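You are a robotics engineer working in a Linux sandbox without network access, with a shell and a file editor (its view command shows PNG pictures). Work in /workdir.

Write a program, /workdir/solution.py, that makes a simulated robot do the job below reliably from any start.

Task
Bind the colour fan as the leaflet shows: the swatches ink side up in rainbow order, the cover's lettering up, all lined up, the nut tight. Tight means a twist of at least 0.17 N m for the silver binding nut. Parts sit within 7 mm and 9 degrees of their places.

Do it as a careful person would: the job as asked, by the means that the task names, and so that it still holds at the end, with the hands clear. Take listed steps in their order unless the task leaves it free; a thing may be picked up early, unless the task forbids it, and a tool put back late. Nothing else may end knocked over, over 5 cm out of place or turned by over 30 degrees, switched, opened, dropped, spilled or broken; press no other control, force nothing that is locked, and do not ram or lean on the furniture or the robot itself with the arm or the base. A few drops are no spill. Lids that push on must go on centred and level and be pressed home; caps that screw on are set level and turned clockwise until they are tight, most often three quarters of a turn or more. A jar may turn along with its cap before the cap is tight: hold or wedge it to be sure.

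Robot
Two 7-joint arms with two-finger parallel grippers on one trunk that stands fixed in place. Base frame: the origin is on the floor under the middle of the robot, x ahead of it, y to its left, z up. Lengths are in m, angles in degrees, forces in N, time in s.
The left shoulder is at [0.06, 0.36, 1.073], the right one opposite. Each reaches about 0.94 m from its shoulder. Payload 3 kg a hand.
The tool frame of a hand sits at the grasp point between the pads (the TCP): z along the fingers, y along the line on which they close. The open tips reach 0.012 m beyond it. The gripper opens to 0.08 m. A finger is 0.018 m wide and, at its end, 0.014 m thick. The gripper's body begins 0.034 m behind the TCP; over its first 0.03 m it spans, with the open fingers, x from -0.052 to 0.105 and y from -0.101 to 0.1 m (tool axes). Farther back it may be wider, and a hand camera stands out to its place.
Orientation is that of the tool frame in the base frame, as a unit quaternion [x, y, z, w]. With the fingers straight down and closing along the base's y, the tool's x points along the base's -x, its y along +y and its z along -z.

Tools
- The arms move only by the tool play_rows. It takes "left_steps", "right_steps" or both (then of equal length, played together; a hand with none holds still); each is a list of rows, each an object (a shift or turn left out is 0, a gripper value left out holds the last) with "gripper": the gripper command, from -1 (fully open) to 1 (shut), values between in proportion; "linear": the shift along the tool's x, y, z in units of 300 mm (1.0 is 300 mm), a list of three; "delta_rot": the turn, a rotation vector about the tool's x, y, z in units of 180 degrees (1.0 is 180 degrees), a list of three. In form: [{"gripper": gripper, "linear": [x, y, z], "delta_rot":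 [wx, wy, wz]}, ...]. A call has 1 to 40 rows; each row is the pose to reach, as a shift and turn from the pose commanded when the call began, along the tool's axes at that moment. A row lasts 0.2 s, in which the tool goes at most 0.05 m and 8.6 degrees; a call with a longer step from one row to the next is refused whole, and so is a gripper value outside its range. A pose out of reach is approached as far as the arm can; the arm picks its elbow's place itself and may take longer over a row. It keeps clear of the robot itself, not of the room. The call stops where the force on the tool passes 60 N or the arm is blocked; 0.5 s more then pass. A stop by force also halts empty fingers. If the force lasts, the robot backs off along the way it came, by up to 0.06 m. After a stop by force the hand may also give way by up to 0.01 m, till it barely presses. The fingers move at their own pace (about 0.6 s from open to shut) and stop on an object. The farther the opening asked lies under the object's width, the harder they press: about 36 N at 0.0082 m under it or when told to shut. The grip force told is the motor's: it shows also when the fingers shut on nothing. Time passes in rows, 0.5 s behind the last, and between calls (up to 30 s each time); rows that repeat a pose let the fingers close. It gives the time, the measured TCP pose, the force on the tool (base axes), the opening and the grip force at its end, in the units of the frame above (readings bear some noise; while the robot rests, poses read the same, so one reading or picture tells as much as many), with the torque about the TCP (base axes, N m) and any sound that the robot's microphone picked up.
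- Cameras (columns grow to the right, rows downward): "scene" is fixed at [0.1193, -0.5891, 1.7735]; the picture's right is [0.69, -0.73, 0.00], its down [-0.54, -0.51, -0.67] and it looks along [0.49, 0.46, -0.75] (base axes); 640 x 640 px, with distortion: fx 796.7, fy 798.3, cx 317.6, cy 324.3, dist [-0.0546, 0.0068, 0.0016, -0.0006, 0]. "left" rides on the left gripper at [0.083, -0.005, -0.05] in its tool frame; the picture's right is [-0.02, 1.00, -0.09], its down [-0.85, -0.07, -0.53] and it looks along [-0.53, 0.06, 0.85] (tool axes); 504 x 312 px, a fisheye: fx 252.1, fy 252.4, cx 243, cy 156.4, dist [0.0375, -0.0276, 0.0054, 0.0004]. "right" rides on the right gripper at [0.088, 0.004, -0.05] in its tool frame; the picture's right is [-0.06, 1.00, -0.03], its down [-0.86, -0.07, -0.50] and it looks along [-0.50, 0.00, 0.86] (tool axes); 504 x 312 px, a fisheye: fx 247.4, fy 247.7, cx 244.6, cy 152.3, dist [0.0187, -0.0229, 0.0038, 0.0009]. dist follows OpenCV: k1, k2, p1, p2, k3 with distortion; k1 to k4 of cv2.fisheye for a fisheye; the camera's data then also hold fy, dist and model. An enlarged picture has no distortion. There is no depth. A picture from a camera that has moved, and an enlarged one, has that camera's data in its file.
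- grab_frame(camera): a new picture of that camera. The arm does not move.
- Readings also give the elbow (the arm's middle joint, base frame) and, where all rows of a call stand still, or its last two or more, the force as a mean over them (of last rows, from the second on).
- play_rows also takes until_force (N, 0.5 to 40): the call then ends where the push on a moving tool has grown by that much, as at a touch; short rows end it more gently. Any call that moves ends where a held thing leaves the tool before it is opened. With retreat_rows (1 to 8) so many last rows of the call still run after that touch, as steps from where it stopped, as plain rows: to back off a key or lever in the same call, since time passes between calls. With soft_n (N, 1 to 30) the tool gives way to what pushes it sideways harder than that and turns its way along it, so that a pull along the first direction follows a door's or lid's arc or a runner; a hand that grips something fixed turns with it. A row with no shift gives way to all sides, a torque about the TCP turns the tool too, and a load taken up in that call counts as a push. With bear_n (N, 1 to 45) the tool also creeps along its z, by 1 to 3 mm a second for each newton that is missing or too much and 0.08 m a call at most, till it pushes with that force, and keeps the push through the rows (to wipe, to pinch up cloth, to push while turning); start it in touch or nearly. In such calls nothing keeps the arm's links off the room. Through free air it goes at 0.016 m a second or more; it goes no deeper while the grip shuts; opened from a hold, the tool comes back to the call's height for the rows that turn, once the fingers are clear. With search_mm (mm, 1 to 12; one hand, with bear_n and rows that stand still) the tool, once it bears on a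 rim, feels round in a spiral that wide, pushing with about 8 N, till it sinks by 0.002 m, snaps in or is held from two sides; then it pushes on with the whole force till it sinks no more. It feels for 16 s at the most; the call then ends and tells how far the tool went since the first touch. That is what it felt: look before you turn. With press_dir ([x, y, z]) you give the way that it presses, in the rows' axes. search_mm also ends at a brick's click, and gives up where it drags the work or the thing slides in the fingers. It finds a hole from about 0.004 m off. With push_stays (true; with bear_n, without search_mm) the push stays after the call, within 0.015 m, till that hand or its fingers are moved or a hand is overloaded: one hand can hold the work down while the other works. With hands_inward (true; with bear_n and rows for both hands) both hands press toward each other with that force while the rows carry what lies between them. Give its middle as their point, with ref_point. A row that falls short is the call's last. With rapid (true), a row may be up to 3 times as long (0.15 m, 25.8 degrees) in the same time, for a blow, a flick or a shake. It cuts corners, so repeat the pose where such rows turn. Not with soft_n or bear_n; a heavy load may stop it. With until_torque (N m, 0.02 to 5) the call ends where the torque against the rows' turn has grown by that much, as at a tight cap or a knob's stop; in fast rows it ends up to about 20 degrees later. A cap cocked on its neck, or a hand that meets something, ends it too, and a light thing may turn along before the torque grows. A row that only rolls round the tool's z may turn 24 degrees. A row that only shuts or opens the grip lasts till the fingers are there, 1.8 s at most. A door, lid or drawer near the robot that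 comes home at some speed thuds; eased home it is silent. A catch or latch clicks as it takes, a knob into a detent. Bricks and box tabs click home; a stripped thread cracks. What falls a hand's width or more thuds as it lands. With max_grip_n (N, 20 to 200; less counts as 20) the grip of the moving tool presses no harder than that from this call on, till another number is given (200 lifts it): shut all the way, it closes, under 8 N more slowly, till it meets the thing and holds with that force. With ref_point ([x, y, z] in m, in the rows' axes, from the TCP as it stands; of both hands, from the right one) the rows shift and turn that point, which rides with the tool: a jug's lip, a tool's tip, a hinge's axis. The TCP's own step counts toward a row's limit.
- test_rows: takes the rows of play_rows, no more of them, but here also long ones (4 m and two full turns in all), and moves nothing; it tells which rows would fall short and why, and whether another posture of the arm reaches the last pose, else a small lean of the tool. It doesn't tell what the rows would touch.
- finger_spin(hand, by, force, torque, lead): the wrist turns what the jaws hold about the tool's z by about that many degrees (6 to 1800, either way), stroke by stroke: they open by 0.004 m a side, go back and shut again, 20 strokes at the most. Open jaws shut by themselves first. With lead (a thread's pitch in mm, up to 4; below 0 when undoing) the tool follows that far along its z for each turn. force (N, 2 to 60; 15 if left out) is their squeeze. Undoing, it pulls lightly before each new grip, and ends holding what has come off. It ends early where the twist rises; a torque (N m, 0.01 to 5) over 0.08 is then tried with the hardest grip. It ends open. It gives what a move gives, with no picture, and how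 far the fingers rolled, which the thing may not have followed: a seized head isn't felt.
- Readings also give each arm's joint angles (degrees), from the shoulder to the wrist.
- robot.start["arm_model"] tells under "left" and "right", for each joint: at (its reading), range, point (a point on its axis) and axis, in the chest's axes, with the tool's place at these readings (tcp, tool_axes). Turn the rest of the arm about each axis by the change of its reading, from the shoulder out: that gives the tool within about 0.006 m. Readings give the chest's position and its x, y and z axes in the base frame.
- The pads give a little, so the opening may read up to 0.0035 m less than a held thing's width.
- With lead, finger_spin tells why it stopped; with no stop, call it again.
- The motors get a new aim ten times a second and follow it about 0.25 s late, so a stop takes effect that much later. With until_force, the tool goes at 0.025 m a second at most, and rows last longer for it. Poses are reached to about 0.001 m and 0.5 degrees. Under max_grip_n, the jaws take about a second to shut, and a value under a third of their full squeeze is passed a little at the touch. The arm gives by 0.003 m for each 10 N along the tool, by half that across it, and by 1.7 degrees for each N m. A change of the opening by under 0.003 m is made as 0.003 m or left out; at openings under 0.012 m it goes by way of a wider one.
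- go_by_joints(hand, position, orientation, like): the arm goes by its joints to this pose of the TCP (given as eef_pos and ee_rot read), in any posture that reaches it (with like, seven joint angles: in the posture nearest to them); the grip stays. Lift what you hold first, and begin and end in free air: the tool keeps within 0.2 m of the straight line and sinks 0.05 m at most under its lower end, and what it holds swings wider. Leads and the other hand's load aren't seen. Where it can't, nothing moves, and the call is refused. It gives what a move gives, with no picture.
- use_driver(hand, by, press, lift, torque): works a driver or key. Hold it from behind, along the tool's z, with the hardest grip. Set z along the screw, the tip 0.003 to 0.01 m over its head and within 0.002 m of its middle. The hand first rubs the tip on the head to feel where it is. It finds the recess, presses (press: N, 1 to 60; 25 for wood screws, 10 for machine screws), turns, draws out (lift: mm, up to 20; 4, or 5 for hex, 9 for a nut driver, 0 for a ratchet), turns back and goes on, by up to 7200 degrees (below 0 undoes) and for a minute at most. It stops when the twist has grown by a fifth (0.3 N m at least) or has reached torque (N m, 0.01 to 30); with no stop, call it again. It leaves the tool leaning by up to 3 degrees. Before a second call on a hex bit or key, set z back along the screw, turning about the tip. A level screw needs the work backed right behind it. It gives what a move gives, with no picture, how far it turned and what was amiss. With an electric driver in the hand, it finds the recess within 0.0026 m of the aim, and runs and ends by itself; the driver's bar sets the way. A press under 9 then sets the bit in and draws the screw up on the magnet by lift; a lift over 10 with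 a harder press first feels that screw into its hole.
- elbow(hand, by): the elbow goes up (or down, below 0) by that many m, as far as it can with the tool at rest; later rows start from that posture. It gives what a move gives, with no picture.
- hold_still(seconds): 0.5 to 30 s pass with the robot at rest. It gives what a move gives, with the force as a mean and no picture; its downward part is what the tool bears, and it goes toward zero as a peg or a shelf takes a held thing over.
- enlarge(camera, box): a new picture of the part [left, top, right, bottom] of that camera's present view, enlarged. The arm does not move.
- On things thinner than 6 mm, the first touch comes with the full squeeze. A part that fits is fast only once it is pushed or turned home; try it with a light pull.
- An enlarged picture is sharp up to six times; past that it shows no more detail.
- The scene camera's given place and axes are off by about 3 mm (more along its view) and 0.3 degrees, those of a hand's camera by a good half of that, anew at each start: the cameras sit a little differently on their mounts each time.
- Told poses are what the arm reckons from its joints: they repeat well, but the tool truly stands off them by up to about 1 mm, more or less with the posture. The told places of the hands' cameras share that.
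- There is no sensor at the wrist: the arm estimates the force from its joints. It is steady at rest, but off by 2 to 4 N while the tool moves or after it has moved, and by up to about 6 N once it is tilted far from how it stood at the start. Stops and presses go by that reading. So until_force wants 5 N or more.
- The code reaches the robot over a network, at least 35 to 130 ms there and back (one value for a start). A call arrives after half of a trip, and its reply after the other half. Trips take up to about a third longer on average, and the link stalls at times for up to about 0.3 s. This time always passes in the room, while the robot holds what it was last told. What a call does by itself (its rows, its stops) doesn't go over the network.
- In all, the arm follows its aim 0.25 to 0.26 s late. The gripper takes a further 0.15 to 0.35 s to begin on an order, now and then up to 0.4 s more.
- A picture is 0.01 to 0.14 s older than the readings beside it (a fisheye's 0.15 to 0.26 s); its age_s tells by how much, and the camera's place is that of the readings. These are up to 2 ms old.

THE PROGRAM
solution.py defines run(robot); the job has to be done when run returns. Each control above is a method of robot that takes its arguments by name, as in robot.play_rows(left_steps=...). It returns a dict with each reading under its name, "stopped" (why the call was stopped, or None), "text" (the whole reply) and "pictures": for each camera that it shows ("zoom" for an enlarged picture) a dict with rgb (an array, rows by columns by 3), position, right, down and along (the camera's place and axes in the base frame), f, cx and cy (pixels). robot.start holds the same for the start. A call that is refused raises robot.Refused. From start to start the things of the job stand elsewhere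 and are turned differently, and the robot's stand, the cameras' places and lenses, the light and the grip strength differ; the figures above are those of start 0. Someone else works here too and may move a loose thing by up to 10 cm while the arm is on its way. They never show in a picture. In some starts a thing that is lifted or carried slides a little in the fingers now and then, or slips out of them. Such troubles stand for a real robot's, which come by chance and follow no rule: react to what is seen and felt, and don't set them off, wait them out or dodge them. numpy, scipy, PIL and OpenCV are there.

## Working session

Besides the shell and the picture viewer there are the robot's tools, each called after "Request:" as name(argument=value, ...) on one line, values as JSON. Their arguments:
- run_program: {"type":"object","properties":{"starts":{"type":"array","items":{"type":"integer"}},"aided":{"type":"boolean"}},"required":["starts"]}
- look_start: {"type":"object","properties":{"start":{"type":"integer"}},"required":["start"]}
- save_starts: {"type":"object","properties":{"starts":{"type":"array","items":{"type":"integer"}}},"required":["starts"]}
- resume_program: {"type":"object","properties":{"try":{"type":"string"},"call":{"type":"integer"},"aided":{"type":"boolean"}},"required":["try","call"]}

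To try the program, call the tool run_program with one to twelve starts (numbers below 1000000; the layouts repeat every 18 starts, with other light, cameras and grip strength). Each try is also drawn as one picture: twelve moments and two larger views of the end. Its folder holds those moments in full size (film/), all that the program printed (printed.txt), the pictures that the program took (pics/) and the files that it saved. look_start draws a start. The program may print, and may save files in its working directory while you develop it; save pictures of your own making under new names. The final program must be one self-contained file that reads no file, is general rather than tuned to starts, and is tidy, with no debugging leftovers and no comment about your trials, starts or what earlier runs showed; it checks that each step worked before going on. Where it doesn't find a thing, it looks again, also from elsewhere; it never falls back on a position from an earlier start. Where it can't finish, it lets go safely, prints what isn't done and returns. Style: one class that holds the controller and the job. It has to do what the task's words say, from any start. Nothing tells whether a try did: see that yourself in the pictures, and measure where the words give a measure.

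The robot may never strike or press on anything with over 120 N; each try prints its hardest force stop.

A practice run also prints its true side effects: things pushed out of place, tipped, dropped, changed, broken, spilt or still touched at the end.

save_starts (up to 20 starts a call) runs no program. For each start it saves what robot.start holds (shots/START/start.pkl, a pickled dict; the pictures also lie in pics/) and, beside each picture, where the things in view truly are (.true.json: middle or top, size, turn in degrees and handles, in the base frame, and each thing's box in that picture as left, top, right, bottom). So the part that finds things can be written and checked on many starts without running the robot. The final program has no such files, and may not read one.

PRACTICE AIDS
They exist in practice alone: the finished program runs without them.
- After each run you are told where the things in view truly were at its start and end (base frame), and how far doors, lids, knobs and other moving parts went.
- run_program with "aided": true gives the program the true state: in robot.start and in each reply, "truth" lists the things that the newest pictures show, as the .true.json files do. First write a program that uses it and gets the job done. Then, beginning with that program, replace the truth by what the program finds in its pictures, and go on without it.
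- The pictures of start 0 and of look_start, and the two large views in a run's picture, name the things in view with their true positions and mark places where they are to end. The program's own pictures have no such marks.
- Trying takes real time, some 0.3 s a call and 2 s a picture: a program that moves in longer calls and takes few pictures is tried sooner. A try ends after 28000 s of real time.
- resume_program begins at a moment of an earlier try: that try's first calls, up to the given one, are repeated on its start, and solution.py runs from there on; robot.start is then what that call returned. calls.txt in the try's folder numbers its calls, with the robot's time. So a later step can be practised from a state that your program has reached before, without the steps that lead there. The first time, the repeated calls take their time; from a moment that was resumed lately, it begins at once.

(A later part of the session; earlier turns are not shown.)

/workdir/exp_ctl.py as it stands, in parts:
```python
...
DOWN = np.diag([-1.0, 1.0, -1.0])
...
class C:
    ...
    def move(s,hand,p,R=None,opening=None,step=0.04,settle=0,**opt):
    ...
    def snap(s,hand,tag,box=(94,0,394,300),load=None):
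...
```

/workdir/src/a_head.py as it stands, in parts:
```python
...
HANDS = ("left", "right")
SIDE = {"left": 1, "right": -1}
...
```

View /workdir/view/m.png

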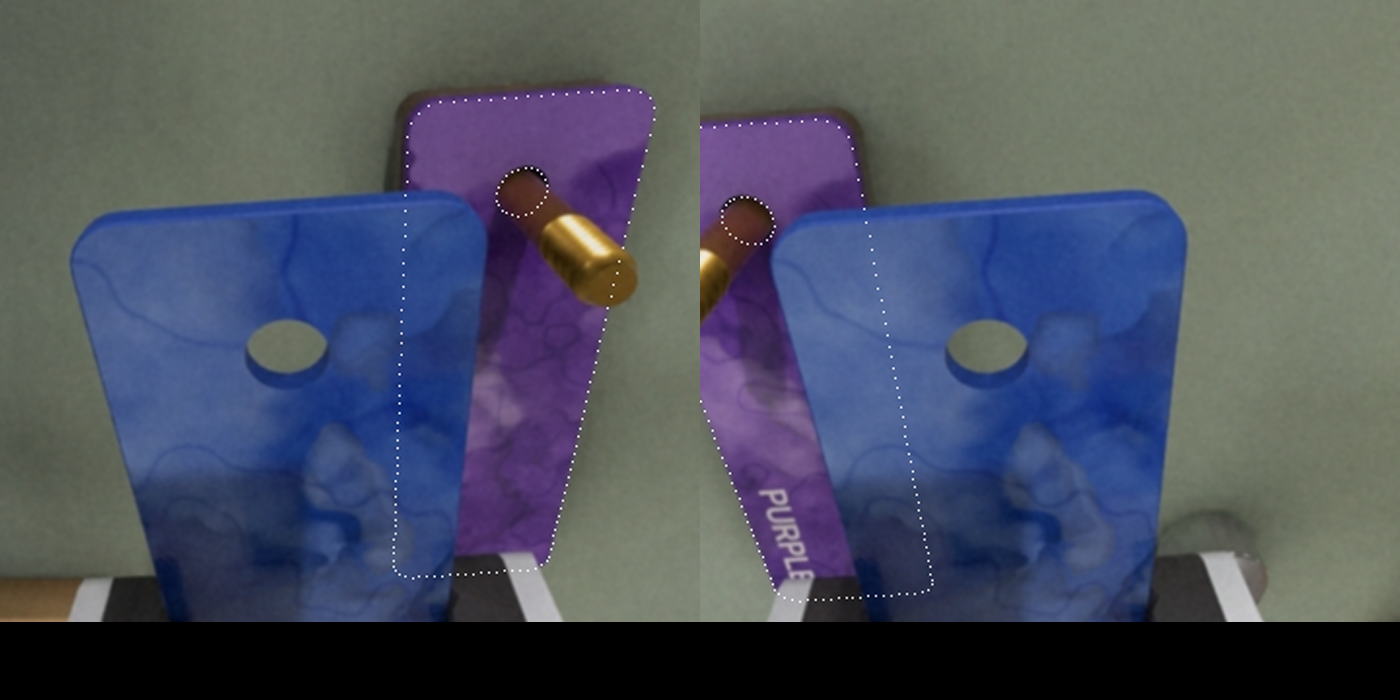

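```bash
cd /workdir && cat src/a_head.py src/b_vision.py src/c_round.py exp_ctl.py > solution.py && cat >> solution.py <<'EOF'
def run(robot):
    c=C(robot); out=[]
    for h in HANDS: c.move(h,[0.5,0.5*SIDE[h],1.0],DOWN,opening=0.06)
    for h in HANDS:
        for y in (0.08,0.25,0.42):
            c.move(h,[0.58,y*SIDE[h],1.0],DOWN,settle=2); c.snap(h,'s'); out.append((h,c.last[:3]))
    pickle.dump(dict(survey=out,T=c.T,start={k:v for k,v in robot.start.items() if k!='pictures'},cams={h:{k:v for k,v in robot.start['pictures'][h].items() if k!='rgb'} for h in HANDS}),open('survey.pkl','wb'))
    import os,glob
    for f in glob.glob('v0*.pkl'): os.remove(f)
EOF
```

```text
(no output)
```

Request:
run_program(starts=[126,127,128,129,130,131], aided=true)

```text
start 126: the program ran to its end; ended at 21 s after 14 calls; force stops 0; side effects: none; picture: runs/014_start126/film.png
truly, at the start (base frame, m): fan back cover middle [0.602, -0.249, 0.761], turned 33.0 degrees; purple swatch middle [0.76, -0.17, 0.753], turned -4.0 degrees; blue swatch middle [0.731, -0.387, 0.753], turned 177.0 degrees; teal swatch middle [0.747, -0.247, 0.753], turned 177.0 degrees; green swatch middle [0.751, 0.374, 0.753], turned -164.0 degrees; yellow swatch middle [0.74, 0.298, 0.753], turned -3.0 degrees; orange swatch middle [0.734, 0.154, 0.753], turned -11.0 degrees; red swatch middle [0.737, -0.312, 0.753], turned 170.0 degrees; fan front cover middle [0.739, 0.225, 0.753], turned -1.0 degrees; silver binding nut middle [0.721, 0.056, 0.747], turned -83.0 degrees; drying rack middle [0.749, -0.28, 0.744], turned -96.0 degrees
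truly, at the end (base frame, m): fan back cover middle [0.602, -0.249, 0.761], turned 33.0 degrees; purple swatch middle [0.76, -0.17, 0.753], turned -4.0 degrees; blue swatch middle [0.731, -0.387, 0.753], turned 177.0 degrees; teal swatch middle [0.747, -0.247, 0.753], turned 177.0 degrees; green swatch middle [0.751, 0.374, 0.753], turned -164.0 degrees; yellow swatch middle [0.74, 0.298, 0.753], turned -3.0 degrees; orange swatch middle [0.734, 0.154, 0.753], turned -11.0 degrees; red swatch middle [0.737, -0.312, 0.753], turned 170.0 degrees; fan front cover middle [0.739, 0.225, 0.753], turned -1.0 degrees; silver binding nut middle [0.721, 0.056, 0.747], turned -83.0 degrees; drying rack middle [0.749, -0.28, 0.744], turned -96.0 degrees; drying rack middle [0.747, 0.262, 0.744], turned -94.0 degrees

start 127: the program ran to its end; ended at 19 s after 14 calls; force stops 0; side effects: none; picture: runs/014_start127/film.png
truly, at the start (base frame, m): fan back cover middle [0.598, -0.114, 0.754], turned -64.0 degrees; purple swatch middle [0.715, -0.125, 0.746], turned -21.0 degrees; blue swatch middle [0.596, 0.393, 0.746], turned 19.0 degrees; teal swatch middle [0.663, 0.199, 0.733], turned 20.0 degrees; green swatch middle [0.731, -0.189, 0.746], turned -1.0 degrees; yellow swatch middle [0.618, 0.33, 0.746], turned 19.0 degrees; orange swatch middle [0.729, -0.256, 0.746], turned -1.0 degrees; red swatch middle [0.641, 0.267, 0.746], turned 20.0 degrees; fan front cover middle [0.732, -0.041, 0.747], turned -13.0 degrees; silver binding nut middle [0.611, -0.322, 0.74], turned -1.0 degrees; drying rack middle [0.716, -0.137, 0.738], turned -103.0 degrees; drying rack middle [0.602, 0.349, 0.738], turned -89.0 degrees; colour fan leaflet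 middle [0.916, -0.074, 0.867], turned -88.0 degrees
truly, at the end (base frame, m): fan back cover middle [0.598, -0.114, 0.754], turned -64.0 degrees; purple swatch middle [0.715, -0.125, 0.746], turned -21.0 degrees; blue swatch middle [0.596, 0.393, 0.746], turned 19.0 degrees; teal swatch middle [0.663, 0.199, 0.733], turned 20.0 degrees; green swatch middle [0.731, -0.189, 0.746], turned -1.0 degrees; yellow swatch middle [0.618, 0.33, 0.746], turned 19.0 degrees; orange swatch middle [0.729, -0.256, 0.746], turned -1.0 degrees; red swatch middle [0.641, 0.267, 0.746], turned 20.0 degrees; fan front cover middle [0.732, -0.041, 0.747], turned -13.0 degrees; silver binding nut middle [0.611, -0.322, 0.74], turned -1.0 degrees; drying rack middle [0.602, 0.349, 0.738], turned -89.0 degrees; drying rack middle [0.716, -0.137, 0.738], turned -103.0 degrees

start 128: the program ran to its end; ended at 19 s after 14 calls; force stops 0; side effects: none; picture: runs/014_start128/film.png
truly, at the start (base frame, m): fan back cover middle [0.808, -0.012, 0.767], turned -63.0 degrees; purple swatch middle [0.777, -0.39, 0.76], turned 23.0 degrees; blue swatch middle [0.762, -0.323, 0.76], turned -173.0 degrees; teal swatch middle [0.817, 0.273, 0.76], turned 11.0 degrees; green swatch middle [0.728, -0.182, 0.76], turned -175.0 degrees; yellow swatch middle [0.827, 0.135, 0.76], turned -179.0 degrees; orange swatch middle [0.74, -0.257, 0.76], turned 14.0 degrees; red swatch middle [0.818, 0.348, 0.76], turned 175.0 degrees; fan front cover middle [0.824, 0.204, 0.761], turned -167.0 degrees; silver binding nut middle [0.705, -0.019, 0.753], turned -38.0 degrees; drying rack middle [0.754, -0.289, 0.752], turned -76.0 degrees; drying rack middle [0.826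, 0.241, 0.752], turned -85.0 degrees
truly, at the end (base frame, m): fan back cover middle [0.808, -0.012, 0.767], turned -63.0 degrees; purple swatch middle [0.777, -0.39, 0.76], turned 23.0 degrees; blue swatch middle [0.762, -0.323, 0.76], turned -173.0 degrees; teal swatch middle [0.817, 0.273, 0.76], turned 11.0 degrees; green swatch middle [0.728, -0.182, 0.76], turned -175.0 degrees; yellow swatch middle [0.827, 0.135, 0.76], turned -179.0 degrees; orange swatch middle [0.74, -0.257, 0.76], turned 14.0 degrees; red swatch middle [0.818, 0.348, 0.76], turned 175.0 degrees; fan front cover middle [0.824, 0.204, 0.761], turned -167.0 degrees; silver binding nut middle [0.705, -0.019, 0.753], turned -38.0 degrees; drying rack middle [0.754, -0.289, 0.752], turned -76.0 degrees; drying rack middle [0.826, 0.241, 0.752], turned -85.0 degrees

start 129: the program ran to its end; ended at 20 s after 14 calls; force stops 0; side effects: none; picture: runs/014_start129/film.png
truly, at the start (base frame, m): fan back cover middle [0.865, 0.008, 0.761], turned 69.0 degrees; purple swatch middle [0.73, 0.226, 0.756], turned -176.0 degrees; blue swatch middle [0.737, 0.155, 0.756], turned 18.0 degrees; teal swatch middle [0.742, 0.073, 0.756], turned -139.0 degrees; green swatch middle [0.724, 0.298, 0.756], turned -1.0 degrees; yellow swatch middle [0.664, -0.179, 0.756], turned -171.0 degrees; orange swatch middle [0.694, -0.398, 0.756], turned -173.0 degrees; red swatch middle [0.687, -0.323, 0.756], turned -2.0 degrees; fan front cover middle [0.681, -0.25, 0.757], turned -178.0 degrees; silver binding nut middle [0.739, -0.049, 0.748], turned -25.0 degrees; drying rack middle [0.686, -0.288, 0.748], turned -82.0 degrees; drying rack middle [0.74, 0.189, 0.748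], turned -86.0 degrees
truly, at the end (base frame, m): fan back cover middle [0.865, 0.008, 0.761], turned 69.0 degrees; purple swatch middle [0.73, 0.226, 0.756], turned -176.0 degrees; blue swatch middle [0.737, 0.155, 0.756], turned 18.0 degrees; teal swatch middle [0.742, 0.073, 0.756], turned -139.0 degrees; green swatch middle [0.724, 0.298, 0.756], turned -1.0 degrees; yellow swatch middle [0.664, -0.179, 0.756], turned -171.0 degrees; orange swatch middle [0.694, -0.398, 0.756], turned -173.0 degrees; red swatch middle [0.687, -0.323, 0.756], turned -2.0 degrees; fan front cover middle [0.681, -0.25, 0.757], turned -178.0 degrees; silver binding nut middle [0.739, -0.049, 0.748], turned -25.0 degrees; drying rack middle [0.686, -0.288, 0.748], turned -82.0 degrees; drying rack middle [0.74, 0.189, 0.748], turned -86.0 degrees

start 130: the program ran to its end; ended at 20 s after 14 calls; force stops 0; side effects: none; picture: runs/014_start130/film.png
truly, at the start (base frame, m): fan back cover middle [0.625, 0.208, 0.766], turned -126.0 degrees; purple swatch middle [0.787, -0.162, 0.759], turned -21.0 degrees; blue swatch middle [0.821, 0.35, 0.756], turned -14.0 degrees; teal swatch middle [0.771, 0.161, 0.744], turned -14.0 degrees; green swatch middle [0.788, -0.221, 0.759], turned -11.0 degrees; yellow swatch middle [0.805, 0.287, 0.759], turned -14.0 degrees; orange swatch middle [0.775, -0.287, 0.753], turned -7.0 degrees; red swatch middle [0.789, 0.224, 0.759], turned -14.0 degrees; fan front cover middle [0.813, -0.094, 0.759], turned -11.0 degrees; silver binding nut middle [0.698, 0.08, 0.752], turned -172.0 degrees; drying rack middle [0.775, 0.319, 0.75], turned -92.0 degrees; drying rack middle [0.782, -0.146, 0.75], turned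 -98.0 degrees
truly, at the end (base frame, m): fan back cover middle [0.625, 0.208, 0.766], turned -126.0 degrees; purple swatch middle [0.787, -0.162, 0.759], turned -21.0 degrees; blue swatch middle [0.821, 0.35, 0.756], turned -14.0 degrees; teal swatch middle [0.771, 0.161, 0.744], turned -14.0 degrees; green swatch middle [0.788, -0.221, 0.759], turned -11.0 degrees; yellow swatch middle [0.805, 0.287, 0.759], turned -14.0 degrees; orange swatch middle [0.775, -0.287, 0.753], turned -7.0 degrees; red swatch middle [0.789, 0.224, 0.759], turned -14.0 degrees; fan front cover middle [0.813, -0.094, 0.759], turned -11.0 degrees; silver binding nut middle [0.698, 0.08, 0.752], turned -172.0 degrees; drying rack middle [0.775, 0.319, 0.75], turned -92.0 degrees; drying rack middle [0.782, -0.146, 0.75], turned -98.0 degrees

start 131: the program ran to its end; ended at 22 s after 14 calls; force stops 0; side effects: none; picture: runs/014_start131/film.png
truly, at the start (base frame, m): fan back cover middle [0.602, -0.078, 0.757], turned -84.0 degrees; purple swatch middle [0.698, 0.205, 0.75], turned -3.0 degrees; blue swatch middle [0.628, -0.308, 0.75], turned -3.0 degrees; teal swatch middle [0.7, 0.132, 0.75], turned 5.0 degrees; green swatch middle [0.696, 0.275, 0.75], turned -5.0 degrees; yellow swatch middle [0.634, -0.238, 0.75], turned -9.0 degrees; orange swatch middle [0.625, -0.379, 0.75], turned 13.0 degrees; red swatch middle [0.703, 0.07, 0.75], turned 10.0 degrees; fan front cover middle [0.625, -0.45, 0.75], turned 5.0 degrees; silver binding nut middle [0.812, -0.331, 0.743], turned 121.0 degrees; drying rack middle [0.635, -0.345, 0.741], turned -93.0 degrees; drying rack middle [0.704, 0.172, 0.741], turned -88.0 degrees
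truly, at the end (base frame, m): fan back cover middle [0.602, -0.078, 0.757], turned -84.0 degrees; purple swatch middle [0.698, 0.205, 0.75], turned -3.0 degrees; blue swatch middle [0.628, -0.308, 0.75], turned -3.0 degrees; teal swatch middle [0.7, 0.132, 0.75], turned 5.0 degrees; green swatch middle [0.696, 0.275, 0.75], turned -5.0 degrees; yellow swatch middle [0.634, -0.238, 0.75], turned -9.0 degrees; orange swatch middle [0.625, -0.379, 0.75], turned 13.0 degrees; red swatch middle [0.703, 0.07, 0.75], turned 10.0 degrees; fan front cover middle [0.625, -0.45, 0.75], turned 5.0 degrees; silver binding nut middle [0.812, -0.331, 0.743], turned 121.0 degrees; drying rack middle [0.635, -0.345, 0.741], turned -93.0 degrees; drying rack middle [0.704, 0.172, 0.741], turned -88.0 degrees
```

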